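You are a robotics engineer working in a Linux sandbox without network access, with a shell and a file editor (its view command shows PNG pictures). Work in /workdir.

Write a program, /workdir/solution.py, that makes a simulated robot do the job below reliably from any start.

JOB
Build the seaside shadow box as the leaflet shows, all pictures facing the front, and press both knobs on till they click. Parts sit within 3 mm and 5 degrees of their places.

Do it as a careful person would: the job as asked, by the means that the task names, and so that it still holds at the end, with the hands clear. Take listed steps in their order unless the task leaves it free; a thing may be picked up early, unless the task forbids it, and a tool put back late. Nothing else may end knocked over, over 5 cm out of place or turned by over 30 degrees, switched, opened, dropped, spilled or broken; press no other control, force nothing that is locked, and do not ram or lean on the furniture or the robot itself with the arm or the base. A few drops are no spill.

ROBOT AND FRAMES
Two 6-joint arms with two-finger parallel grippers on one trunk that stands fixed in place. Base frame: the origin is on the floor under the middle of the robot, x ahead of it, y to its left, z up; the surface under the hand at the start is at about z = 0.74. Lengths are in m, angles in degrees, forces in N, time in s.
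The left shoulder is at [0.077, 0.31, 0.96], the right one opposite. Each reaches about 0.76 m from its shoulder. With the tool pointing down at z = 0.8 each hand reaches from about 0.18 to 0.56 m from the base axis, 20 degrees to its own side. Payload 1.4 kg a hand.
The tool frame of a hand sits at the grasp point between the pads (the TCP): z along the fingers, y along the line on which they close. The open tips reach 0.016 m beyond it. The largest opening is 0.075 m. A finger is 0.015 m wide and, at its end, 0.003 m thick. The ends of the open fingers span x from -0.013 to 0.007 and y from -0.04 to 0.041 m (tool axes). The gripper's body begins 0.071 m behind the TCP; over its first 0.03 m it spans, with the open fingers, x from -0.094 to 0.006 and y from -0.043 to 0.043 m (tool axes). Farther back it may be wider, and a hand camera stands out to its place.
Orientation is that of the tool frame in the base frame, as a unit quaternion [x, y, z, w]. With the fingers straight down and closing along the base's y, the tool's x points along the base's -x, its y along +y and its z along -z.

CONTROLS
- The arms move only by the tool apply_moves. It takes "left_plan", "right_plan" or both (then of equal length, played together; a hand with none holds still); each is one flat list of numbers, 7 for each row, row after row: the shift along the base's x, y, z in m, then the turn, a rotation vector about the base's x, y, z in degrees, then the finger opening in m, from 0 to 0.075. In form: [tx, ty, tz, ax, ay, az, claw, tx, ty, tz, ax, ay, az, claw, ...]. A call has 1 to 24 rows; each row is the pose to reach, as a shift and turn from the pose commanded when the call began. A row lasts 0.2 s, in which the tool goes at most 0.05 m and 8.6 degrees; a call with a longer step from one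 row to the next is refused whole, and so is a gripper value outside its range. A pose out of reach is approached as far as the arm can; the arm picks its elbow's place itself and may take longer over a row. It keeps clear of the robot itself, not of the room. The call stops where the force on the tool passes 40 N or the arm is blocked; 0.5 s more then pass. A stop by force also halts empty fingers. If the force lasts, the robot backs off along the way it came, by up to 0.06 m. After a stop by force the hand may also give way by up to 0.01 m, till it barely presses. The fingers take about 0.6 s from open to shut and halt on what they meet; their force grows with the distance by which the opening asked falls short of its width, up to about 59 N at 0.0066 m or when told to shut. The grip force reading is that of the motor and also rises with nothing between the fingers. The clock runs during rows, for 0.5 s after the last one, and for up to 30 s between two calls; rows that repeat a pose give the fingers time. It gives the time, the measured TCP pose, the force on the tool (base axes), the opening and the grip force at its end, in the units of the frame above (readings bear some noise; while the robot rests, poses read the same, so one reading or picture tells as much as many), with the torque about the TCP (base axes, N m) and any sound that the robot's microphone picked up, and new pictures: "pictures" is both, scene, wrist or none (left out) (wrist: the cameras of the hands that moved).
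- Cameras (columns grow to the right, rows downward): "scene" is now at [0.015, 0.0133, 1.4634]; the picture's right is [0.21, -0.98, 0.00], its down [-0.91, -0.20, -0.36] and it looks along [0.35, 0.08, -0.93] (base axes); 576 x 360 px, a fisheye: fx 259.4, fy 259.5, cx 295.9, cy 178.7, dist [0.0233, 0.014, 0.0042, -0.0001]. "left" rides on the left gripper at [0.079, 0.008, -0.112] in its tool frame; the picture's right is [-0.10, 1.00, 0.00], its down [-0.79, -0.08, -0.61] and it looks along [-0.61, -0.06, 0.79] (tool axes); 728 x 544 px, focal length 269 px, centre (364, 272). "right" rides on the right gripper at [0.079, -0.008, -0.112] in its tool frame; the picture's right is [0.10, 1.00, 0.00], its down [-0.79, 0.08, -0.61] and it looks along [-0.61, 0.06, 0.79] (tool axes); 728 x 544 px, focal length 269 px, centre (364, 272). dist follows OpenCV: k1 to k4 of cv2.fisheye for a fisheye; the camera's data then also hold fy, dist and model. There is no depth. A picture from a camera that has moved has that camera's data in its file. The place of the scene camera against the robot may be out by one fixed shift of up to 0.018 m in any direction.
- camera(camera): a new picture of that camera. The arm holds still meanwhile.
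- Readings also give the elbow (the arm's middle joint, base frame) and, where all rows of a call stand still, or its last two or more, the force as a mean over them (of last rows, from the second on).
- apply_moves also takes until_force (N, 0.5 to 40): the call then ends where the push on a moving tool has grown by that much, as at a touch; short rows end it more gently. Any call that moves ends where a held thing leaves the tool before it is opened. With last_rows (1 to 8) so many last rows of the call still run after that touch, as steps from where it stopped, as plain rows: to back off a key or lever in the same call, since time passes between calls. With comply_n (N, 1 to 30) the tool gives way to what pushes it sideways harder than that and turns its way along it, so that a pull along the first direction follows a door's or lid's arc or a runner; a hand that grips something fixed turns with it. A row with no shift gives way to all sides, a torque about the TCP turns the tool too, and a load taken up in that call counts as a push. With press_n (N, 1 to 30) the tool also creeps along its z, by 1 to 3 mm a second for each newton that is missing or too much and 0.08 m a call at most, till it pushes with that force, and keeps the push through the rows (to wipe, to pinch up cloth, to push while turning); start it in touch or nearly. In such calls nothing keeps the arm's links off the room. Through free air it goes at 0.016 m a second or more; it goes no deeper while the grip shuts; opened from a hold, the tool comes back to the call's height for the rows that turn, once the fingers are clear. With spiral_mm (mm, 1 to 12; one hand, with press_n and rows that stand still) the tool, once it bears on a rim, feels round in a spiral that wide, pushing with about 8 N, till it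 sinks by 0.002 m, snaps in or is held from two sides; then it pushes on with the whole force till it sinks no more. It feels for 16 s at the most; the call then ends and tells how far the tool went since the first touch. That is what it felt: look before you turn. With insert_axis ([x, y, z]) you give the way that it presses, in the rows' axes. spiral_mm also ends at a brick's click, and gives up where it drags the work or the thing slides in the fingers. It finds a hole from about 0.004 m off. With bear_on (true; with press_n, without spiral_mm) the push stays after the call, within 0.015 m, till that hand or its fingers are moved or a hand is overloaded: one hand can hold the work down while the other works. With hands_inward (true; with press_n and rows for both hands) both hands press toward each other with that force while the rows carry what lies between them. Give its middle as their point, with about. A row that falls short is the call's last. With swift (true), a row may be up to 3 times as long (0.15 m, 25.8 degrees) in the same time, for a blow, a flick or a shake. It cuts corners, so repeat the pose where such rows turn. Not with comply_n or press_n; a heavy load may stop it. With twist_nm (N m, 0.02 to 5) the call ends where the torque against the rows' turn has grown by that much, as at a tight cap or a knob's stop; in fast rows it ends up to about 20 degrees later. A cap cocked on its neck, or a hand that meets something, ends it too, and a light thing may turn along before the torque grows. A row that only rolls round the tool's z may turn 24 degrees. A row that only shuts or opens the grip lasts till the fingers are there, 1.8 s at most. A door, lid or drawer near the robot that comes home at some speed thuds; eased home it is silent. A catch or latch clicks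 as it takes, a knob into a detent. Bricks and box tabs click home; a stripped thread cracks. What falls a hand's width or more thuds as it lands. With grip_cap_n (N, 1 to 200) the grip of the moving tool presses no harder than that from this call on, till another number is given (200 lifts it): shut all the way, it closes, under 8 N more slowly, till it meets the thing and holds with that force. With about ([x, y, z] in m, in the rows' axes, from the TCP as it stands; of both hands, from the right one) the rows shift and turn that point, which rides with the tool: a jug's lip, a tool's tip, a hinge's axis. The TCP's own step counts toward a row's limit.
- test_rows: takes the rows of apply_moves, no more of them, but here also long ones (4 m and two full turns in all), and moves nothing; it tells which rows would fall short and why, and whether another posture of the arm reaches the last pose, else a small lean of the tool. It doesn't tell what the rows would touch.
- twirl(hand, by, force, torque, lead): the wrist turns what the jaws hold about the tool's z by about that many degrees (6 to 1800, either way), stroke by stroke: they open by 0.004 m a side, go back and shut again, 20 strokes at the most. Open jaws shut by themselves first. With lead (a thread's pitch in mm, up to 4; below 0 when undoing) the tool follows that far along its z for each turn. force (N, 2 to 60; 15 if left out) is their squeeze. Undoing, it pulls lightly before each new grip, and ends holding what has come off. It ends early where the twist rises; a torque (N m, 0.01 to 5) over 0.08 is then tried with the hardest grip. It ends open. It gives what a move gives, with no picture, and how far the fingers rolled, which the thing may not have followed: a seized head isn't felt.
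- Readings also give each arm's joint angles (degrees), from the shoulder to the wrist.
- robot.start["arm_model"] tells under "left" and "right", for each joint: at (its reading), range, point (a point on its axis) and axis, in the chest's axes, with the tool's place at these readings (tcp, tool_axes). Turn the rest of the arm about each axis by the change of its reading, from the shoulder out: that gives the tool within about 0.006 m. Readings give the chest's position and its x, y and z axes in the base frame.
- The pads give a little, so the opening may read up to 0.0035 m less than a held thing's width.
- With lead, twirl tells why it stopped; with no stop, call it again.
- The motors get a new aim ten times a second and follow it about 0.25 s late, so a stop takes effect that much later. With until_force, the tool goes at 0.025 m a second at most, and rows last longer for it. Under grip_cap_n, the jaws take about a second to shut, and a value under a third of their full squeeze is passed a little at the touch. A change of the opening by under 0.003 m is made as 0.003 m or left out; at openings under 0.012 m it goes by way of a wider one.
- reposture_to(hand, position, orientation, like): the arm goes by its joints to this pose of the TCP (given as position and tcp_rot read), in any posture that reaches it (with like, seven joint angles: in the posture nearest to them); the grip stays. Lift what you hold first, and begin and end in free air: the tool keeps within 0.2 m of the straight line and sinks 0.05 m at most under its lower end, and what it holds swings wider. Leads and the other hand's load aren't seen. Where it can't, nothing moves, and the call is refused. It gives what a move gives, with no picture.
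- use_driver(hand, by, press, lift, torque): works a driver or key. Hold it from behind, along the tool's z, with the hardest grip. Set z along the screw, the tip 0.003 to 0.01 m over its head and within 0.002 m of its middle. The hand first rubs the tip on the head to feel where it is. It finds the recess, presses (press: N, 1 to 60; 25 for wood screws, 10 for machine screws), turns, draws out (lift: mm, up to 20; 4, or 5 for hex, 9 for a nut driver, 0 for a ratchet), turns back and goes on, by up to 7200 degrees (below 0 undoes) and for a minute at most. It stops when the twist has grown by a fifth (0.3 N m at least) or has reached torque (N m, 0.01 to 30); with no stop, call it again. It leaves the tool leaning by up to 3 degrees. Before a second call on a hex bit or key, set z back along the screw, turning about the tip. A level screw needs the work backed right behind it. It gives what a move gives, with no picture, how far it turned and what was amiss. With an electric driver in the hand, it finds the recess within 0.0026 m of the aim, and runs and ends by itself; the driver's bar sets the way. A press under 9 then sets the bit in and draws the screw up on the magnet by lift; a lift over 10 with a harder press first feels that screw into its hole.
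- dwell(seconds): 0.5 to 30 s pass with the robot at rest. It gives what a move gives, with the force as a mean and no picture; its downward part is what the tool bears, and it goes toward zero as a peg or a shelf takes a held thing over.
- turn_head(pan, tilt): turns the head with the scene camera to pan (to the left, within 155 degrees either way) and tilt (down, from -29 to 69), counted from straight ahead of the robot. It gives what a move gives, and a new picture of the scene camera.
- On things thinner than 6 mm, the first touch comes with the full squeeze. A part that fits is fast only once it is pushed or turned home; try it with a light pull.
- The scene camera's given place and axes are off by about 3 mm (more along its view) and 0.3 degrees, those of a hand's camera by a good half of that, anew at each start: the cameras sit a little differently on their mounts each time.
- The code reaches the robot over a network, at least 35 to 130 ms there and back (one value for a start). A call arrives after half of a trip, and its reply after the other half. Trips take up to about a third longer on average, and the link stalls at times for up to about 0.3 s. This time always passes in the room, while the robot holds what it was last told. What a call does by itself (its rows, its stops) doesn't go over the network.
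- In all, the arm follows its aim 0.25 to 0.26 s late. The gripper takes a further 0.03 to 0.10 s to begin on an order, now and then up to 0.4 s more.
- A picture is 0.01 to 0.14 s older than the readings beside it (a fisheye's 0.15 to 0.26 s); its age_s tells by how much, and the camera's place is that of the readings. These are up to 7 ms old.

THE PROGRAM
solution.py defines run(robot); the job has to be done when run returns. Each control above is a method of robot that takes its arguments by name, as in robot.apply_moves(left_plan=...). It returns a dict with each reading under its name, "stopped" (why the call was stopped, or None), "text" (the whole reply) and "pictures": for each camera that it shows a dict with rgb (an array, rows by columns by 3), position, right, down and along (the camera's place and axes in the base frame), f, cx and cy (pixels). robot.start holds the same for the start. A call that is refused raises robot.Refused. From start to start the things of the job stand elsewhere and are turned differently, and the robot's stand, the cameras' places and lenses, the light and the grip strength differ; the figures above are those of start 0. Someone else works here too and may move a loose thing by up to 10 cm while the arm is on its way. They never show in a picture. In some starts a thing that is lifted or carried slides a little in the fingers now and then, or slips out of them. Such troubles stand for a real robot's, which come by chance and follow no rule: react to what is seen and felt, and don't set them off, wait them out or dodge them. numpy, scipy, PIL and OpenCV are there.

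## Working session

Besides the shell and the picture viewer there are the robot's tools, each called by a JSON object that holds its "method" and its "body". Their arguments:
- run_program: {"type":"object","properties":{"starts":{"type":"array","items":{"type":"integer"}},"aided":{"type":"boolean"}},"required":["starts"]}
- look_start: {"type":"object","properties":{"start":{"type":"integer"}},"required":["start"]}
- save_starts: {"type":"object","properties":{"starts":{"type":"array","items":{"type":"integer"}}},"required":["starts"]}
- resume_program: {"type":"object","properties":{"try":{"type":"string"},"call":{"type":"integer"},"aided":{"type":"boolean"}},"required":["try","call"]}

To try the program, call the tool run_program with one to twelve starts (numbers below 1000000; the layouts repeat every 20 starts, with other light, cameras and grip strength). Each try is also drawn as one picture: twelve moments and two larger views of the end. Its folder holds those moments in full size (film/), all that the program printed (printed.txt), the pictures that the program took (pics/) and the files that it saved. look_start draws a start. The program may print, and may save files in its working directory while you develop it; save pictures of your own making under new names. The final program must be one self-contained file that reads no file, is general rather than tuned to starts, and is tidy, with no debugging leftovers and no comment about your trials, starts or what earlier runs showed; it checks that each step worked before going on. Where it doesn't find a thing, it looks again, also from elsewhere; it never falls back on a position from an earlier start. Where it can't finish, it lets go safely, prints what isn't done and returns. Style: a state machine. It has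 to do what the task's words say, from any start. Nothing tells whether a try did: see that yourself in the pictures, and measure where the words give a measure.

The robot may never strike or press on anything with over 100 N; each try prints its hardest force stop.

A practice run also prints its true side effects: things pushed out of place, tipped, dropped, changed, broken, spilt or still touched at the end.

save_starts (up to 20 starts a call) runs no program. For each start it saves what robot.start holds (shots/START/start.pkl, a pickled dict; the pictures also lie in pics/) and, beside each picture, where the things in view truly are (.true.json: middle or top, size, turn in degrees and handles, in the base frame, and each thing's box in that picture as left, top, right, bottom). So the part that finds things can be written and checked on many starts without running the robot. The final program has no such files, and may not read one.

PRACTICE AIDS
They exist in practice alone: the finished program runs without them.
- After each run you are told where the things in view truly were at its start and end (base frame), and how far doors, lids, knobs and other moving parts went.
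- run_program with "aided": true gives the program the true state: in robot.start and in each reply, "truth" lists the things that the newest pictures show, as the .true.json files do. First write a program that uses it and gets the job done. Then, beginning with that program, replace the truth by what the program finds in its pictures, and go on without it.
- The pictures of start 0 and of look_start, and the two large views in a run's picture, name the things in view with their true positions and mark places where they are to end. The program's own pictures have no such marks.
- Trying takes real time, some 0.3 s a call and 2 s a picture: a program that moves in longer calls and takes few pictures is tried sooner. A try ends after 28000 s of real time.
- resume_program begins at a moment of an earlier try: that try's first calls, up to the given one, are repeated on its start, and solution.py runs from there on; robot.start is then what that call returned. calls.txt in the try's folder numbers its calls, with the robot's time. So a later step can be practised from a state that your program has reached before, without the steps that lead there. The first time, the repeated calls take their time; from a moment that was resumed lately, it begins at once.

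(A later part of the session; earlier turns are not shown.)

```bash
cd /workdir && cat src/55_view.py src/60_arm.py
```

```text
# ---------------------------------------------------------------------------
# Seeing: fitting the belief to one picture, and searching it for a thing
# ---------------------------------------------------------------------------
class Match:
    """How well a thing's edges lay on a picture: the number of points, and the share that agreed."""

    def __init__(self, agreement=()):
        self.count = len(agreement)
        self.share = float(np.mean(agreement)) if self.count else 0.0
        self.seen = self.count >= 10 and self.share >= 0.4
        self.clear = self.seen and self.share >= 0.55
        self.missing = self.count >= 20 and not self.seen


def overall(matches):
    """The share of all the matched things' points that agreed."""
    counts, shares = np.array([(match.count, match.share) for match in matches.values()]).T
    return np.average(shares, weights=counts + 1e-9)


class View:
    """One picture, the camera that took it, and a function that lists the items that may hide parts of it."""

    def __init__(self, belief, picture, camera, screens=list):
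        self.belief, self.picture, self.camera, self.screens, self.fields = belief, picture, camera, screens, {}

    def corners(self, thing):
        """Some of the thing's corners that lie in the picture, in the camera's frame."""
        lens, corners = self.picture.lens, thing.mesh.packed().corners
        points = apply(inverse(self.camera.pose()) @ thing.pose(), corners[::1 + len(corners) // 60])
        pixels = lens.project(points)
        return points[(points[:, 2] > 0.03) & (pixels >= 0).all(1) & (pixels < (lens.width, lens.height)).all(1)]

    def doubt(self, thing):
        """How many pixels the thing may be off in the picture (one standard deviation)."""
        points, moves = self.corners(thing), self.belief.slopes_from(self.camera, thing)
        if not len(points):
            return 0.0
        spread = moves @ self.belief.spread @ moves.T
        rows = [pixel_slopes(points, axis, self.picture.lens.f) for axis in np.eye(2)]
        return np.sqrt(max(((slopes @ spread) * slopes).sum(1).mean() for slopes in rows))

    def field(self, shrink):
        """The directions of the picture's edges, and the nearness of what may screen them."""
        if shrink not in self.fields:
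            lens, real = self.picture.level(shrink)
            screening = cv2.dilate(render(self.screens(), self.camera.pose(), lens, 1)[2], disc_kernel(2))
            self.fields[shrink] = np.dstack([direction_field(real), screening])
        return self.fields[shrink]

    def slide(self, things, move, reach, shrink):
        """Draws the things, after a move, and slides the drawing over the picture by up to reach pixels.

        Gives the best score, the shift in pixels, and the middle of the things' edges in the
        camera's frame; or None if they are not in view.
        """
        lens, camera = self.picture.level(shrink)[0], self.camera.pose()
        items = [(thing.mesh, move @ thing.pose()) for thing in things]
        window = window_round(items, camera, lens, 3)
        if window is None:
            return None
        crop = lens.cropped(*window)
        colour, owner, nearness = render(items, camera, crop)
        own = (owner >= 0).astype(np.uint8)
        template = direction_field(features(colour)) * cv2.dilate(own, disc_kernel(1))[..., None]
        weight = (template ** 2).sum(2)
        v, u = np.nonzero((weight > 0.3) & (own > 0))
        if len(u) < 8:
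            return None
        r, (x0, y0, x1, y1) = int(np.ceil(reach / shrink)), window
        area = np.pad(self.field(shrink), ((r, r), (r, r), (0, 0)))[y0:y1 + 2 * r, x0:x1 + 2 * r]
        area *= area[..., 6:] < BEHIND * nearness[v, u].mean()
        scores = sum(cv2.matchTemplate(area[..., k:k + 3].copy(), template[..., k:k + 3].copy(), cv2.TM_CCORR)
                     for k in (0, 3))
        _, best, _, place = cv2.minMaxLoc(scores / weight.sum())
        middle = crop.rays([[u.mean(), v.mean()]])[0] / nearness[v, u].mean()
        return best, (np.array(place) - r) * float(shrink), middle

    def span(self, thing, place):
        """The thing's size in the picture, in pixels, if it were at a pose."""
        return thing.mesh.size() * self.picture.lens.f / gap(place, self.camera.pose())[0]

    def rough_step(self, things, axis):
        """A first step that lays the things roughly on the picture, by a turn about an axis and a shift."""
        lens, camera, place = self.picture.lens, self.camera.pose(), things[0].pose()
        moves = self.belief.slopes_from(self.camera, things[0])
        turning = axis @ camera[:3, :3] @ moves[3:]
        count = int(np.degrees(np.sqrt(turning @ self.belief.spread @ turning)))
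        reach, shrink = min(3 * self.doubt(things[0]), 90), 2 if self.span(things[0], place) > 180 else 1
        best, step = -np.inf, np.zeros(len(turning))
        for angle in np.radians(2.5) * np.arange(-count, count + 1):
            spin = pose(place[:3, 3], rotation(axis * angle)) @ shift(*-place[:3, 3])
            found = self.slide(things, spin, reach, shrink)
            if found and found[0] > best:
                best, pixels, middle = found
                before = apply(inverse(spin @ camera) @ camera, middle)
                rows = np.vstack([pixel_slopes(before, np.eye(2), lens.f) @ moves, turning])
                surprise = np.r_[(lens.project(middle) - lens.project(before))[0] + pixels, angle]
                step = self.belief.gain(rows, (0.7, 0.7, np.radians(0.7))) @ surprise
        return step

    def study(self, things, others=(), doubt=None, axis=None):
        """Fits the belief to the things' edges, the first thing being the main one. Gives each thing's Match.

        doubt is how many pixels that thing may be off, and axis the one about which it may be turned the most.
        """
        belief, matches = self.belief, {thing: Match() for thing in things}
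        things = [thing for thing in things if len(self.corners(thing))]
        if not things:
            return matches
        before, prior = belief.state(), np.linalg.inv(belief.spread)
        step, information = np.zeros(len(prior)), 0
        if doubt is None:
            doubt = self.doubt(things[0])
            if doubt > 3.5:
                step = self.rough_step(things, self.camera.pose()[:3, 2] if axis is None else axis)
        levels = [(2, 4), (1, 3), (1, 2)]
        if self.span(things[0], things[0].pose()) < 120:
            levels = [(1, 4), (1, 3), (1, 2)]
        elif doubt > 2.5:
            levels = [(4, 4), (2, 4), (2, 3), (1, 3), (1, 2)]
        for shrink, reach in levels:
            belief.restore(before)
            belief.advance(step)
            camera = self.camera.pose()
            edges = Edges(self.picture, camera, [thing.item() for thing in things],
                          [thing.item() for thing in others], self.screens(), shrink, reach)
            if not edges.count:
                continue
            maps = np.array([belief.slopes_from(self.camera, thing) for thing in things])
            blurs = [self.blur(thing) for thing in things]
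            result = edges.solve(maps, blurs, prior, step, [True] * len(things))
            if (shrink, reach) == levels[-1]:
                matches.update({thing: Match(result[2][edges.item == k]) for k, thing in enumerate(things)})
                result = edges.solve(maps, blurs, prior, step, [matches[thing].seen for thing in things])
                information = result[1]
            step = result[0]
        belief.restore(before)
        if any(match.seen for match in matches.values()):
            belief.advance(step)
            belief.spread = np.linalg.inv(prior + information)
        return matches

    def blur(self, thing):
        """The spread of a thing's pose that one picture leaves, for faults of the lens and of the model.

        The size of a small thing's outline tells little of its distance.
        """
        place = inverse(self.camera.pose()) @ thing.pose()
        root = adjoint(place) * sigmas(0.1 + 0.25 * np.linalg.norm(place[:3, 3]) / self.picture.lens.f / MM, 0.08)
        away = np.r_[place[:3, 3] * (6 * MM / thing.mesh.size()) ** 2, 0, 0, 0]
        return root @ root.T + np.outer(away, away)

    def on_level(self, pixels, z):
        """Where the rays through the pixels meet a height."""
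        camera = self.camera.pose()
        rays = self.picture.lens.rays(pixels) @ camera[:3, :3].T
        return camera[:3, 3] + rays * ((z - camera[2, 3]) / np.minimum(rays[:, 2], -0.05))[:, None]

    def slid(self, things, guess, distance, shrink):
        """The best match of the things when the first is slid over its level from a guess: score and pose."""
        camera, lens = self.camera.pose(), self.picture.lens
        reach = min(distance * lens.f / gap(guess, camera)[0], 120)
        found = self.slide(things, guess @ inverse(things[0].pose()), reach, shrink)
        if not found:
            return -1.0, guess
        middle = apply(camera, found[2])
        return found[0], shift(*self.on_level(lens.project(found[2]) + found[1], middle[2])[0] - middle) @ guess

    def search(self, things, guesses, distance, sigma, others=(), keep=4):
        """Seeks the first thing, with those riding on it, within a distance of the guessed poses.

        If it is found the belief takes it in. Gives its Match.
        """
        belief, thing = self.belief, things[0]
        span = self.span(thing, guesses[0]) if guesses else 0
        shrink = 4 if span > 200 else 2 if span > 50 else 1
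        ranked = sorted((self.slid(things, guess, distance, shrink) for guess in guesses), key=lambda pair: -pair[0])
        ranked = sorted((self.slid(things, guess, 0.02, max(shrink // 2, 1)) for _, guess in ranked[:3 * keep]),
                        key=lambda pair: -pair[0])
        before, tried = belief.state(), []
        best = 0, Match(), before
        for _, guess in ranked:
            if len(tried) < keep and not any(within(guess, other, 0.01, 8) for other in tried):
                tried.append(guess)
                belief.restore(before)
                belief.put(thing, None, guess, sigma)
                matches = self.study(things, others, doubt=3 if shrink > 2 else 0)
                if matches[thing].seen and overall(matches) > best[0]:
                    best = overall(matches), matches[thing], belief.state()
        belief.restore(best[2])
        return best[1]

    def red_spots(self, z, diameter):
        """The places, on a level, of red patches of about that size."""
        rgb = cv2.GaussianBlur(self.picture.rgb, (0, 0), 0.7).astype(np.float32)
        red = (rgb[..., 0] > 1.75 * rgb[..., 1] + 8) & (rgb[..., 0] > 1.6 * rgb[..., 2] + 8)
        count, _, stats, middles = cv2.connectedComponentsWithStats(red.astype(np.uint8))
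        if count < 2:
            return []
        places, camera = self.on_level(middles[1:], z), self.camera.pose()
        across = diameter * self.picture.lens.f / ((places - camera[:3, 3]) @ camera[:3, 2])
        fill = stats[1:, cv2.CC_STAT_AREA] / across ** 2
        return list(places[(fill > 0.2) & (fill < 2.6)])


# ---------------------------------------------------------------------------
# Moving an arm
# ---------------------------------------------------------------------------
class Trouble(Exception):
    """A step did not work out."""


class Obstacles:
    """The bounding boxes of some (mesh, pose) items."""
    FAR = 0.04

    def __init__(self, items):
        solids = [(inverse(T @ middle), half) for mesh, T in items for middle, half in mesh.solids]
        self.frames = np.array([frame for frame, _ in solids]).reshape(-1, 4, 4)
        self.halves = np.array([half for _, half in solids]).reshape(-1, 3)

    def distances(self, points, chosen=slice(None)):
        frames = self.frames[chosen]
        local = points @ frames[:, :3, :3].transpose(0, 2, 1) + frames[:, None, :3, 3]
        beyond = np.abs(local) - self.halves[chosen, None]
        return np.linalg.norm(np.maximum(beyond, 0), axis=2) + np.minimum(beyond.max(2), 0)

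    def clearance(self, T, probes):
        """The least gap, up to FAR, between the boxes and balls (x, y, z, radius) given in the frame T."""
        points = apply(T, probes[:, :3])
        low, high = points.min(0), points.max(0)
        frames = self.frames
        middles = -(frames[:, None, :3, 3] @ frames[:, :3, :3])[:, 0]
        extents = (self.halves[:, None] @ np.abs(frames[:, :3, :3]))[:, 0] + self.FAR + probes[:, 3].max()
        near = ((middles + extents > low) & (middles - extents < high)).all(1)
        return min((self.distances(points, near) - probes[:, 3]).min(initial=self.FAR), self.FAR)


class Arm:
    """One arm. All poses that it is given are true ones, as the belief has them."""
    OFFSETS = np.radians([0.5, 0.6, 0.6, 3, 2.5, 3.5])
    SLACK = sigmas(1.2, 0.35)
    FRICTION = np.array([0.13, 0.5, 0.2, 0.15, 0.24, 0.18])
    SCATTER, LEAST_STEP = np.radians([0.1, 0.14, 0.18, 0.16, 0.12, 0.13]), 0.06
    STIFFNESS, WIDEST = np.radians([80, 80, 80, 11, 10, 10]), 0.075

    def __init__(self, robot, belief, side):
        self.robot, self.belief, self.side, self.chain = robot, belief, side, Chain(robot.start, side)
        self.outward = 1 if side == "left" else -1
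        self.berth = shift(0.186, 0.48 * self.outward, 0.99) @ turn("z", 55 * self.outward) @ DOWN
        self.shoulder = belief.add(Thing("shoulder", None, None, np.eye(4)), sigmas(25, 0.05))
        self.joints = belief.add(Joints(self.chain, self.shoulder), self.OFFSETS)
        self.tool = belief.add(Thing("hand", None, self.joints, np.eye(4)), self.SLACK)
        # Whatever the joints' offsets, the position reads about right on the table ahead of the shoulder.
        self.joints.read(shift(0.38, 0.31 * self.outward, 0.8) @ DOWN)
        belief.tell(belief.slopes(self.joints)[:3], np.zeros(3), np.full(3, 2.5 * MM))
        self.clicks = 0
        self.note(robot.start)
        self.mount = inverse(self.joints.reading) @ camera_pose(robot.start["pictures"][side])
        self.lens = hand_picture(robot.start["pictures"][side]).lens
        self.camera = belief.add(Thing("camera", None, self.tool, self.mount), sigmas(1.5, 0.2))
        self.command, self.opening = self.joints.reading, self.width
        self.friction, self.sag = self.FRICTION, np.zeros(6)

    def pose(self):
        return self.tool.pose()

    def items(self):
        return hand_items(self.pose(), self.width)

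    def fingers(self):
        return Mesh().add(FINGER, shift(y=self.width / 2)).add(FINGER, MIRROR @ shift(y=self.width / 2))

    def links(self):
        """The forearm and the wrist, as rough bars."""
        bars, places = [], apply(self.shoulder.local, self.joints.places)
        for a, b in zip(places[1:5], places[2:6]):
            length = np.linalg.norm(b - a)
            axis = np.cross((0, 0, 1), b - a)
            lean = rotation(axis / (np.linalg.norm(axis) + 1e-9) * np.arccos((b - a)[2] / length))
            bars.append((Mesh().block((-42, 42), (-42, 42), (-30, length / MM + 30), CHARCOAL), pose(a, lean)))
        return bars

    def balls(self, angles):
        """Balls (x, y, z, radius) that outline the arm from the elbow on, at these joint readings."""
        places = apply(self.shoulder.local, self.chain.forward(angles + self.joints.offsets)[1])
        spine, hand = np.vstack([np.linspace(places[2], places[3], 7), places[4:]]), hand_probes(self.opening)
        hand = np.vstack([hand[hand[:, 3] == 0][::5], hand[hand[:, 3] > 0]])
        return np.vstack([np.c_[spine, np.full(len(spine), 0.05)],
                          np.c_[apply(self.place(angles), hand[:, :3]), hand[:, 3]]])

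    def holds(self, thickness):
        return self.opening == 0 and thickness - 3.6 * MM < self.width < thickness + 1.5 * MM

    def note(self, reply):
        """Takes in the readings of a reply. What was known of the arm's give fades as it moves."""
        side = self.side
        reading = pose(reply[side + "_position"], Rotation.from_quat(reply[side + "_tcp_rot"]).as_matrix())
        distance, angle = gap(reading, self.joints.reading)
        travel = distance / 0.25 + angle / 60
        share = np.exp(-travel)
        self.tool.local = nudge(share * step_of(self.tool.local))
        self.belief.fade(self.tool, share, self.SLACK)
        self.belief.loosen(self.joints, self.OFFSETS * 0.03 * np.sqrt(travel))
        self.joints.read(reading)
        self.width = reply[side + "_width"]
        self.clicks += any(sound in reply["text"] for sound in ("snap", "click"))

    def solve(self, poses):
        """Joint readings at which the tool truly has these poses, and the degrees to spare."""
        return self.chain.solve(inverse(self.shoulder.local) @ poses @ inverse(self.tool.local), self.joints.offsets)

    def place(self, angles):
        """The tool's true pose at these joint readings."""
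        return self.shoulder.local @ self.chain.forward(angles + self.joints.offsets)[0] @ self.tool.local

    def send(self, commands, opening=None, rest=1, pace=0.03, **options):
        """Plays commanded poses, with rows put between them as needed, and holds the last one for some rows."""
        self.opening = min(self.opening if opening is None else opening, self.WIDEST)
        rows = []
        for a, b in zip([self.command, *commands], commands):
            count = max(1, int(np.ceil(max(np.divide(gap(a, b), (pace, 6))))))
            rows += [blend(a, b, (k + 1) / count) for k in range(count)]
        rows += [rows[-1] if rows else self.command] * rest
        for first in range(0, len(rows), 22):
            chunk, origin = rows[first:first + 22], self.command
            plan = [[*(T[:3, 3] - origin[:3, 3]), *np.degrees(arc_between(origin, T)), self.opening] for T in chunk]
            reply = self.robot.apply_moves(**{self.side + "_plan": np.ravel(plan).tolist()}, **options)
            self.note(reply)
            self.command = chunk[-1]
            if reply["stopped"] or "out of reach" in reply["text"]:
                self.wait()
                self.command = self.aim(self.joints.angles)
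                raise Trouble(f"the {self.side} arm was stopped: {reply['stopped'] or 'out of reach'}")

    def eased(self, path):
        """A path of joint readings with more put between them where the elbow, nearly straight, has to go slowly."""
        rows = []
        for a, b in zip([self.joints.angles, *path], path):
            rate = np.interp(min(a[2], b[2]), (30, 55), (2, 6))
            rows += list(np.linspace(a, b, 2 + int(abs(b[2] - a[2]) / rate))[1:])
        return rows

    def drive(self, path, free=True, lead=0.0, **options):
        """Goes through joint readings, commanding each joint ahead by a lead and by what its friction holds back.

        A joint that is to stay is commanded to the middle of its friction band. In free air, the
        error that remains tells how wide the bands are and where they lie.
        """
        reached, ways, commands = self.joints.angles, np.zeros(6), []
        for angles in self.eased(path):
            moving = np.abs(angles - reached) > self.LEAST_STEP
            ways = np.where(moving, np.sign(angles - reached), ways)
            reached = np.where(moving, angles, reached)
            commands.append(self.aim(reached + lead + ways * self.friction))
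        self.send(commands, **options)
        if free:
            short = np.clip(reached - self.joints.angles, -1, 1)
            self.sag = np.clip(self.sag + 0.3 * short * ((ways != 0) | (np.abs(short) > 0.3)), -2.5, 2.5)
            self.friction = np.clip(self.friction + 0.1 * np.clip(short, -0.4, 0.4) * ways,
                                    0.5 * self.FRICTION, 2 * self.FRICTION)

    def aim(self, angles):
        """The pose to command for these joint angles, given how the joints sag."""
        return self.chain.forward(np.clip(angles + self.sag, *(self.chain.limits + (0.5, -0.5)).T))[0]

    def lead(self, points, forces):
        """The degrees by which the soft joints are deflected when the hand exerts forces at points (base frame)."""
        here = self.pose()
        force, torque = np.sum(forces, 0), np.cross(np.subtract(points, here[:3, 3]), forces).sum(0)
        return self.joints.slopes.T @ np.r_[force @ here[:3, :3], torque @ here[:3, :3]] / self.STIFFNESS

    def glide(self, poses, pace=0.01, **options):
        """Goes straight from pose to pose."""
        path = []
        for a, b in zip([self.pose(), *poses], poses):
            count = max(1, int(np.ceil(max(np.divide(gap(a, b), (pace, 4))))))
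            path += [blend(a, b, (k + 1) / count) for k in range(count)]
        self.drive(self.solve(path)[0], **options)

    def rise(self, height, **options):
        self.glide([shift(z=height) @ self.pose()], **options)

    def error(self, goal, point):
        """The step that would bring a point of the tool to the goal, and that point's step for a radian of each joint.

        Both are given in level axes: along the fingers' faces, across them, and up.
        """
        here, along = self.pose(), np.cross(goal[:3, 1], (0, 0, 1))
        along /= np.linalg.norm(along)
        axes = np.array([along, np.cross((0, 0, 1), along), (0, 0, 1)])
        step = np.r_[axes @ (apply(goal, point) - apply(here, point)), axes @ arc_between(here, goal)]
        return step, adjoint(inverse(pose(apply(here, point), axes.T)) @ self.joints.pose()) @ self.joints.slopes

    def step_to(self, goal, point, tolerance, **options):
        """One small move toward the goal. As each joint that moves adds some scatter, only the useful ones do."""
        step, slopes = self.error(goal, point)
        step, slopes, best = step / tolerance, slopes / tolerance[:, None], (np.inf, None)
        for used in list(itertools.product((0, 1), repeat=6))[1:]:
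            change = np.linalg.lstsq(slopes * used, step, rcond=None)[0]
            change *= np.degrees(np.abs(change)) > self.LEAST_STEP
            scatter = (slopes * self.SCATTER * (change != 0)) ** 2
            cost = ((step - slopes @ change) ** 2).sum() + 0.5 * scatter.sum() + 1e3 * (not change.any())
            best = min(best, (cost, np.degrees(change)), key=by_first)
        self.drive([self.joints.angles + best[1]], **options)

    def settle(self, goal, point, tolerance, tries=8, **options):
        """Corrects the arm until a point of the tool is within a tolerance of where it would be at the goal."""
        for _ in range(tries):
            if (np.abs(self.error(goal, point)[0]) < tolerance).all():
                return
            self.step_to(goal, point, tolerance, **options)

    def push(self, goal, point, newtons, sway=0.0):
        """Presses a point of the tool straight down, by deflecting the joints from where they would be at a goal.

        With sway, a level force meanwhile winds outward to that many newtons, which works a caught part loose.
        """
        turns = np.linspace(0, 2, 15)[:15 * (sway > 0)]
        winding = sway * (0.4 + 0.3 * turns) * np.exp(2j * np.pi * turns)
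        angles, commands = self.solve(goal)[0], []
        for level in (0, 0, *winding, 0):
            lead = self.lead([apply(self.pose(), point)], [(level.real, level.imag, -newtons)])
            commands.append(self.aim(angles + lead + np.clip(lead, -self.friction, self.friction)))
        self.send(commands, rest=2, pace=0.015 if sway else 0.008)

    def tow(self, track, held, sole):
        """Slides a gripped thing along a track. The joints lead by what the friction under its sole takes."""
        newtons = 3.5
        for first in range(0, len(track) - 1, 4):
            leg = track[first:first + 5]
            feet, ways = apply(leg[0], sole), apply(leg[-1], sole) - apply(leg[0], sole)
            unit = self.lead(feet, ways / (np.linalg.norm(ways, axis=1)[:, None] + 0.3 * MM) / len(sole))
            goals = [shift(z=-2 * MM) @ T @ held for T in leg[1:]]
            self.glide(goals, pace=0.004, free=False, lead=newtons * unit)
            short, torques = self.solve(goals[-1])[0] - self.joints.angles, unit * self.STIFFNESS
            newtons = np.clip(newtons + 0.6 * short @ torques / (unit @ torques + 0.05), 1, 8)
        self.relax()

    def relax(self):
        """Stops pushing: the joints are commanded to where they are."""
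        self.drive([self.joints.angles], free=False, pace=0.008)

    def wait(self):
        self.note(self.robot.dwell(seconds=1.0))

    def jaws(self, opening):
        self.send([], opening, rest=4)

    def exits(self, end, obstacles, probes, room):
        """Clear ways up and in from a pose, each as its cost, its joint readings and the gap at its far end."""
        radius = self.chain.radius(end)
        inward = self.chain.to_wrist(end) * (-1, -1, 0) / radius
        needed, found = min(obstacles.clearance(end, probes) - 1.5 * MM, room), []
        for lift, pull, power in itertools.product((0, 0.03, 0.06, 0.1, 0.15), (0, 0.04, 0.09), (2, 0.7)):
            if (power < 1 and not (lift and pull)) or pull > max(radius - 0.14, 0):
                continue
            shares = np.linspace(0, 1, 2 + int((lift + pull) / 0.015))
            steps = np.outer(shares ** power, inward * pull) + np.outer(shares, (0, 0, lift))
            path, spare = self.solve([shift(*step) @ end for step in steps])
            path = np.clip(path, *(self.chain.limits + (1, -1)).T)
            gaps = [obstacles.clearance(self.place(angles), probes) for angles in path]
            if min(gaps) >= needed:
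                stretch = np.maximum(np.minimum(spare[0], (14, 3)) - spare.min(), 0) @ (0.012, 0.06)
                cost = lift + 1.3 * pull + 10 * max(room - gaps[-1], 0) + stretch
                found.append((cost, list(path), gaps[-1] - 1.5 * MM))
        return found

    def routes(self, goal, obstacles, probes, room=0.022):
        """Clear ways to the goal, as joint readings, the shortest first. A way may rise and draw in at either end."""
        def crossing(a, b, gaps):
            ends = self.place(a), self.place(b)
            distance, angle = gap(*ends)
            path = np.linspace(a, b, 2 + int(max(distance / 0.02, angle / 5, np.abs(b - a).max() / 5)))
            for T in map(self.place, path):
                needed = min(room, *(near + 0.1 * gap(T, end)[0] for near, end in zip(gaps, ends)))
                if obstacles.clearance(T, probes) < needed:
                    return None
            return list(path)

        pairs = itertools.product(*(self.exits(end, obstacles, probes, room) for end in (self.pose(), goal)))
        for (_, first, near), (_, last, far) in sorted(pairs, key=lambda pair: pair[0][0] + pair[1][0]):
            middle = crossing(first[-1], last[-1], (near, far))
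            if middle:
                yield first[1:] + middle + last[::-1]
```

```bash
cd /workdir && cat src/65_kit.py src/72_fitting.py
```

```text
# ---------------------------------------------------------------------------
# The things of the job, and the ways to hold them
# ---------------------------------------------------------------------------
PINCH = np.array([1.4 * MM, 0, FINGER_TIP])


def at(x, y, z=0.0, yaw=0.0):
    """A level pose, given in mm and degrees."""
    return shift(x * MM, y * MM, z * MM) @ turn("z", yaw)


def grips_at(place, offsets=(0,), leans=(0,), yaws=(0, 180)):
    """Tool poses that pinch across a place's y, each with how awkward it is. The fingertips reach down to the place."""
    return [(place @ at(offset, 0, 5.2 * abs(np.sin(np.radians(lean))), yaw) @ turn("y", lean) @ DOWN @ shift(*-PINCH),
             0.09 * abs(lean) + 0.1 * abs(offset)) for offset in offsets for lean in leans for yaw in yaws]


class Part(Thing):
    """A thing to be built in.

    seat is its pose in the box, and turns are the yaws under which it looks the same. entry is how far
    above the seat it meets its socket, grooves or pins, depth how deep it stands in its holder, and short
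    how far above the seat it may seem to stop when it is down.
    crowns are the grips, right at its top, for setting it upright once it stands in the box.
    """

    def __init__(self, name, mesh, side, grips, thickness, seat, entry, depth=0.0, turns=(0,), short=2.0):
        super().__init__(name, mesh, None, np.eye(4))
        self.side, self.seat, self.turns = side, seat, [turn("z", yaw) for yaw in turns]
        self.thickness, self.entry, self.depth, self.short = np.multiply((thickness, entry, depth, short), MM)
        self.height, self.sole = mesh.packed().corners[:, 2].max(), mesh.corners[mesh.corners[:, 2] < 0.1 * MM]
        self.skin = np.pad(mesh.skin(), ((0, 0), (0, 1)))
        self.tolerance = sigmas((0.6, 0.5, 2.0), (1.0, 0.7, min(np.degrees(MM / np.ptp(self.skin[:, 0])), 2)))
        body, own = hand_probes(0), Obstacles([(mesh, np.eye(4))])
        self.grips = [(grip, cost) for grip, cost in grips if own.clearance(grip, body[body[:, 3] > 0]) > 0.012]
        self.upright, self.board, self.holder, self.crowns = depth > 0, None, None, []


IN_SLOT = sigmas((0.25, 0.2, 0.15), (1.0, 0.15, 0.3))
LOOSE = sigmas((10, 10, 6), (5, 5, 8))


class Kit:
    """Everything on the table. The parts are listed in the leaflet's order."""

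    def __init__(self, belief):
        self.belief, self.parts = belief, []
        self.box, self.leaflet = self.add("box", box_mesh()), self.add("leaflet", leaflet_mesh())
        leans = (0, 15, -15, 30, -30, 45, -45)
        slots = [(holder, length, 9.5) for _, length, holder, _, _, _ in CUTOUTS.values()]
        slots += [(holder, 100, HOLDER_DEPTH) for holder in SIDE_HOLDERS]
        long_slots = [(holder, 152, HOLDER_DEPTH) for holder in (SKY_HOLDER, PANE_HOLDER)]
        self.boards = {"left": self.add("cutout board", board_mesh(slots)),
                       "right": self.add("panel board", board_mesh(long_slots, RAILS))}

        for name, (mesh, _, holder, socket, height, offsets) in CUTOUTS.items():
            grips = grips_at(at(0, 0, height), offsets, leans[:5])
            cutout = Part(name, mesh, "left", grips, 4, at(*socket, FLOOR_TOP), SOCKET_DEPTH, 9.5)
            cutout.crowns = grips_at(at(0, 0, max(height, cutout.height / MM - 14)), offsets, leans[:5])
            self.stand(cutout, holder)
        self.cutouts = list(self.parts)
        grooves, grips = POST_TOP - FLOOR_TOP, grips_at(at(0, 0, 66), (0, 15, -15), leans, (0,))
        for name, x, holder in zip(("left side panel", "right side panel"), (-82.4, 82.4), SIDE_HOLDERS):
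            seat = at(x, 0, FLOOR_TOP, 90)
            self.stand(Part(name, side_mesh(), "left", grips, 4, seat, grooves, HOLDER_DEPTH, (0, 180), 5), holder)
        grips = grips_at(at(0, 0, 67), (0, 15, -15, 35, -35), leans)
        for name, mesh, y, holder in (("sky", sky_mesh(), 56.4, SKY_HOLDER), ("pane", pane_mesh(), -56.4, PANE_HOLDER)):
            self.stand(Part(name, mesh, "right", grips, 4, at(0, y, FLOOR_TOP), grooves, HOLDER_DEPTH, short=5), holder)
        self.pane = self.parts[-1]
        self.lid = Part("top frame", lid_mesh(), "right", grips_at(at(0, 0, 11), (0, 12, -12), leans[:5], (0,)), 14,
                        at(0, 0, POST_TOP), PIN_TOP - POST_TOP, turns=(0, 180))
        lid_top = POST_TOP + LID_THICKNESS
        grips = [(grip, awkward + height / 2) for height in (4, 8)
                 for grip, awkward in grips_at(at(0, 0, height), (0,), leans[:5], (0, 15))]
        self.knobs = [Part(name, knob_mesh(), "right", grips, 18, at(*pin, lid_top), PIN_TOP - lid_top,
                           turns=range(0, 360, 30), short=5.5) for name, pin in zip(("front knob", "back knob"), PINS)]
        self.parts += [belief.add(part, LOOSE) for part in (self.lid, *self.knobs)]
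        for part in (self.lid, *self.knobs):
            part.board = self.boards["right"]
        self.unknown = [*self.boards.values(), self.box, self.leaflet, self.lid, *self.knobs]

        posts = [at(80 * x, 54 * y, POST_TOP - 16, yaw) for x, y in rectangle(-1, 1, -1, 1) for yaw in (0, 90)]
        rails = [at(x, y, BOARD_TOP + 3, 90) for x in RAILS for y in (-35, -85)]
        self.handles = {self.box: [(post, 16 * MM) for post in posts],
                        self.boards["left"]: [(at(*holder, BOARD_TOP + 3), 10.7 * MM) for holder, _, _ in slots],
                        self.boards["right"]: [(rail, 8 * MM) for rail in rails]}

    def add(self, name, mesh):
        return self.belief.add(Thing(name, mesh, None, np.eye(4)), LOOSE)

    def stand(self, part, holder):
        part.board, part.holder = self.boards[part.side], at(*holder, BOARD_TOP)
        part.parent, part.local = part.board, part.holder
        self.parts.append(self.belief.add(part, IN_SLOT))

    def with_riders(self, thing):
        return [thing] + [part for part in self.parts if part is not thing and part.rides_on(thing)]

    def things(self):
        """The things whose places are known."""
        return [thing for thing in (self.box, *self.boards.values(), self.leaflet, *self.parts)
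                if not any(thing.rides_on(other) for other in self.unknown)]

    def level(self, place):
        """The height of the surface, board or table, at a place."""
        for board in self.boards.values():
            if self.lies_on(board, place):
                return TABLE_Z + BOARD_TOP * MM
        return TABLE_Z

    def lies_on(self, board, place):
        known = board in self.boards.values() and board not in self.unknown
        return known and np.abs(apply(inverse(board.pose()), place)[:2]).max() < 0.14

    def nearest(self, place):
        """The box or board that is nearest to a place."""
        return min((self.box, *self.boards.values()),
                   key=lambda thing: (not self.lies_on(thing, place), np.linalg.norm(thing.pose()[:3, 3] - place)))

    def loose(self):
        """The parts that lie about by themselves."""
        return [part for part in self.parts if part.parent is None and part not in self.unknown]

    def seek(self, view, thing, middle, distance):
        """Searches a picture for a thing within a distance of a place. Tells whether it was found."""
        things, upright = self.with_riders(thing), turn("z", -90)
        others = [other for other in self.things() if other not in things]
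        if thing in self.knobs:
            spots = [spot for spot in view.red_spots(TABLE_Z + 0.018, 0.018)
                     if np.hypot(*(spot - middle)[:2]) < distance and not self.crowded(spot, others)]
            guesses, reach, sigma = [shift(*spot[:2], self.level(spot)) for spot in spots], 0.005, flat(4, 0.1)
        else:
            if thing is self.lid:
                yaws, z, sigma = range(0, 180, 12), TABLE_Z + 0.012, LOOSE
            else:
                yaws, z, sigma = range(0, 360, 12) if thing is self.box else range(-15, 16, 5), TABLE_Z, flat(10, 8)
                if thing is self.box and thing not in self.unknown:
                    yaws = heading(thing.pose()) + 90 + np.arange(-48, 49, 8)
            spots = np.arange(-int(distance / 0.18), int(distance / 0.18) + 1) * 0.2
            guesses = [shift(middle[0], middle[1] + y, z) @ turn("z", yaw) @ upright for yaw in yaws for y in spots]
            reach = min(distance, 0.17)
        found = view.search(things, guesses, reach, sigma, others).seen
        if found and thing in self.unknown:
            self.unknown.remove(thing)
        return found

    def seek_unknown(self, view):
        """Searches a picture for the things whose places are unknown: first the boards, then the rest near them."""
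        left, right = self.boards.values()
        for board, y in ((left, 0.25), (right, -0.33)):
            if board in self.unknown:
                self.seek(view, board, np.array([0.41, y, TABLE_Z]), 0.2)
        if left not in self.unknown and right not in self.unknown:
            middle, tray = (left.pose()[:3, 3] + right.pose()[:3, 3]) / 2, right.pose()[:3, 3]
            places = {self.box: (middle, 0.2), self.leaflet: (middle + (0.2, 0, 0), 0.17), self.lid: (tray, 0.2)}
            for thing, (place, distance) in {**places, **dict.fromkeys(self.knobs, (tray, 0.3))}.items():
                if thing in self.unknown:
                    self.seek(view, thing, place, distance)
        for part in self.parts:
            if part.upright and part in self.unknown and self.box not in self.unknown:
                self.seek_plate(view, part)

    def seek_plate(self, view, part):
        """Checks whether a lost plate has stayed in its holder or has sunk into its seat."""
        before, others = self.belief.state(), self.things()
        for base, local in ((part.board, part.holder), (self.box, part.seat)):
            self.belief.put(part, base, local, IN_SLOT)
            if view.study([part], others)[part].clear:
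                self.unknown.remove(part)
                return
            self.belief.restore(before)

    def crowded(self, spot, others):
        """Whether a red patch there belongs to another knob or to a cutout."""
        return any(np.hypot(*(spot - thing.pose()[:3, 3])[:2]) < (0.012 if thing in self.knobs else 0.05)
                   for thing in others if thing in self.knobs + self.cutouts)


# ---------------------------------------------------------------------------
# Lowering a held part into a slot or onto pins
# ---------------------------------------------------------------------------
class Fitting:
    """A held part's way down to a seat on a base. It meets the base at the height entry and starts at hover."""
    # Presses, each as newtons down and newtons of sway, for a part that is caught at the mouth or farther in.
    AT_MOUTH = ((2, 0.6), (2, 1.3), (3, 2.0), (4, 2.4))
    INSIDE = (None, (3, 0.0), (5, 1.0), (8, 1.5), (11, 1.5))
    MOUTH, GIVE = 4.5 * MM, 0.25 * MM

    def __init__(self, arm, part, base, seat, entry, hover):
        self.arm, self.part, self.base, self.seat, self.entry, self.hover = arm, part, base, seat, entry, hover

    def aim(self, height, offset=(0, 0)):
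        """The tool's pose that holds the part that high above the seat, and so many mm beside it."""
        return shift(z=height) @ self.base.pose() @ self.seat @ at(*offset) @ inverse(self.part.local)

    def foot(self):
        return self.part.local[:3, 3]

    def errors(self):
        """How far each corner of the part's sole is from its place."""
        return apply(inverse(self.base.pose() @ self.seat) @ self.part.pose(), self.part.sole) - self.part.sole

    def height(self):
        return self.errors()[:, 2].mean()

    def astray(self):
        return np.abs(self.errors()[:, :2]).max()

    def guided(self):
        """Whether a panel is so far down between the posts that it runs in their grooves."""
        return self.entry > 0.05 and self.height() < self.entry - 0.03

    def engaged(self):
        return self.guided() or (self.errors()[:, 2].max() < self.entry - self.MOUTH and self.astray() < 3.5 * MM)

    def seated(self):
        return self.engaged() and self.height() < self.part.short

    def approach(self):
        """Brings the part to just above the mouth, from below or from above."""
        arm, near = self.arm, self.entry + 6 * MM
        if self.height() < near:
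            arm.rise(near - self.errors()[:, 2].min(), pace=0.005)
        else:
            arm.settle(self.aim(self.hover), self.foot(), sigmas((2, 2, 6), 1.5), 3)
            arm.glide([self.aim(near)], pace=0.006)

    def enter(self, offset):
        """Lines the part up finely and sets it into the mouth."""
        self.arm.settle(self.aim(self.entry + 4 * MM, offset), self.foot(), self.part.tolerance, 6)
        self.arm.step_to(self.aim(self.entry - 3 * MM, offset), self.foot(), self.part.tolerance, free=False)

    def lower(self, offset):
        """Lowers the part step by step. Where it catches it is pressed, gently at first, and worked about."""
        lowest, stalls = self.height(), 0
        while lowest > 0.5 * MM and (self.guided() or self.astray() < 5 * MM):
            inside = lowest < self.entry - self.MOUTH
            presses = self.INSIDE[:2 if lowest < self.part.short + 0.5 * MM else None] if inside else self.AT_MOUTH
            if stalls >= len(presses):
                break
            if presses[stalls]:
                self.arm.push(self.aim(lowest, (0, 0) if inside else offset), self.foot(), *presses[stalls])
                reached = self.height() + self.GIVE * presses[stalls][0]
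            else:
                goal = self.aim(lowest - (0.015 if lowest > 0.018 else 0.006))
                self.arm.step_to(goal, self.foot(), self.part.tolerance * (1, 1, 0.4, 1, 1, 1), free=False)
                reached = self.height()
            lowest, stalls = (reached, 0) if reached < lowest - 1.5 * MM else (lowest, stalls + 1)
        self.arm.relax()

    def square(self):
        """Stands a seated plate upright in the play of its socket, by turning it about its foot."""
        beside = self.part.pose()[:3, 3] - (self.base.pose() @ self.seat)[:3, 3]
        self.arm.settle(shift(*beside) @ self.aim(0), self.foot(), sigmas(3, (1.5, 3, 3)), 3, free=False)
```

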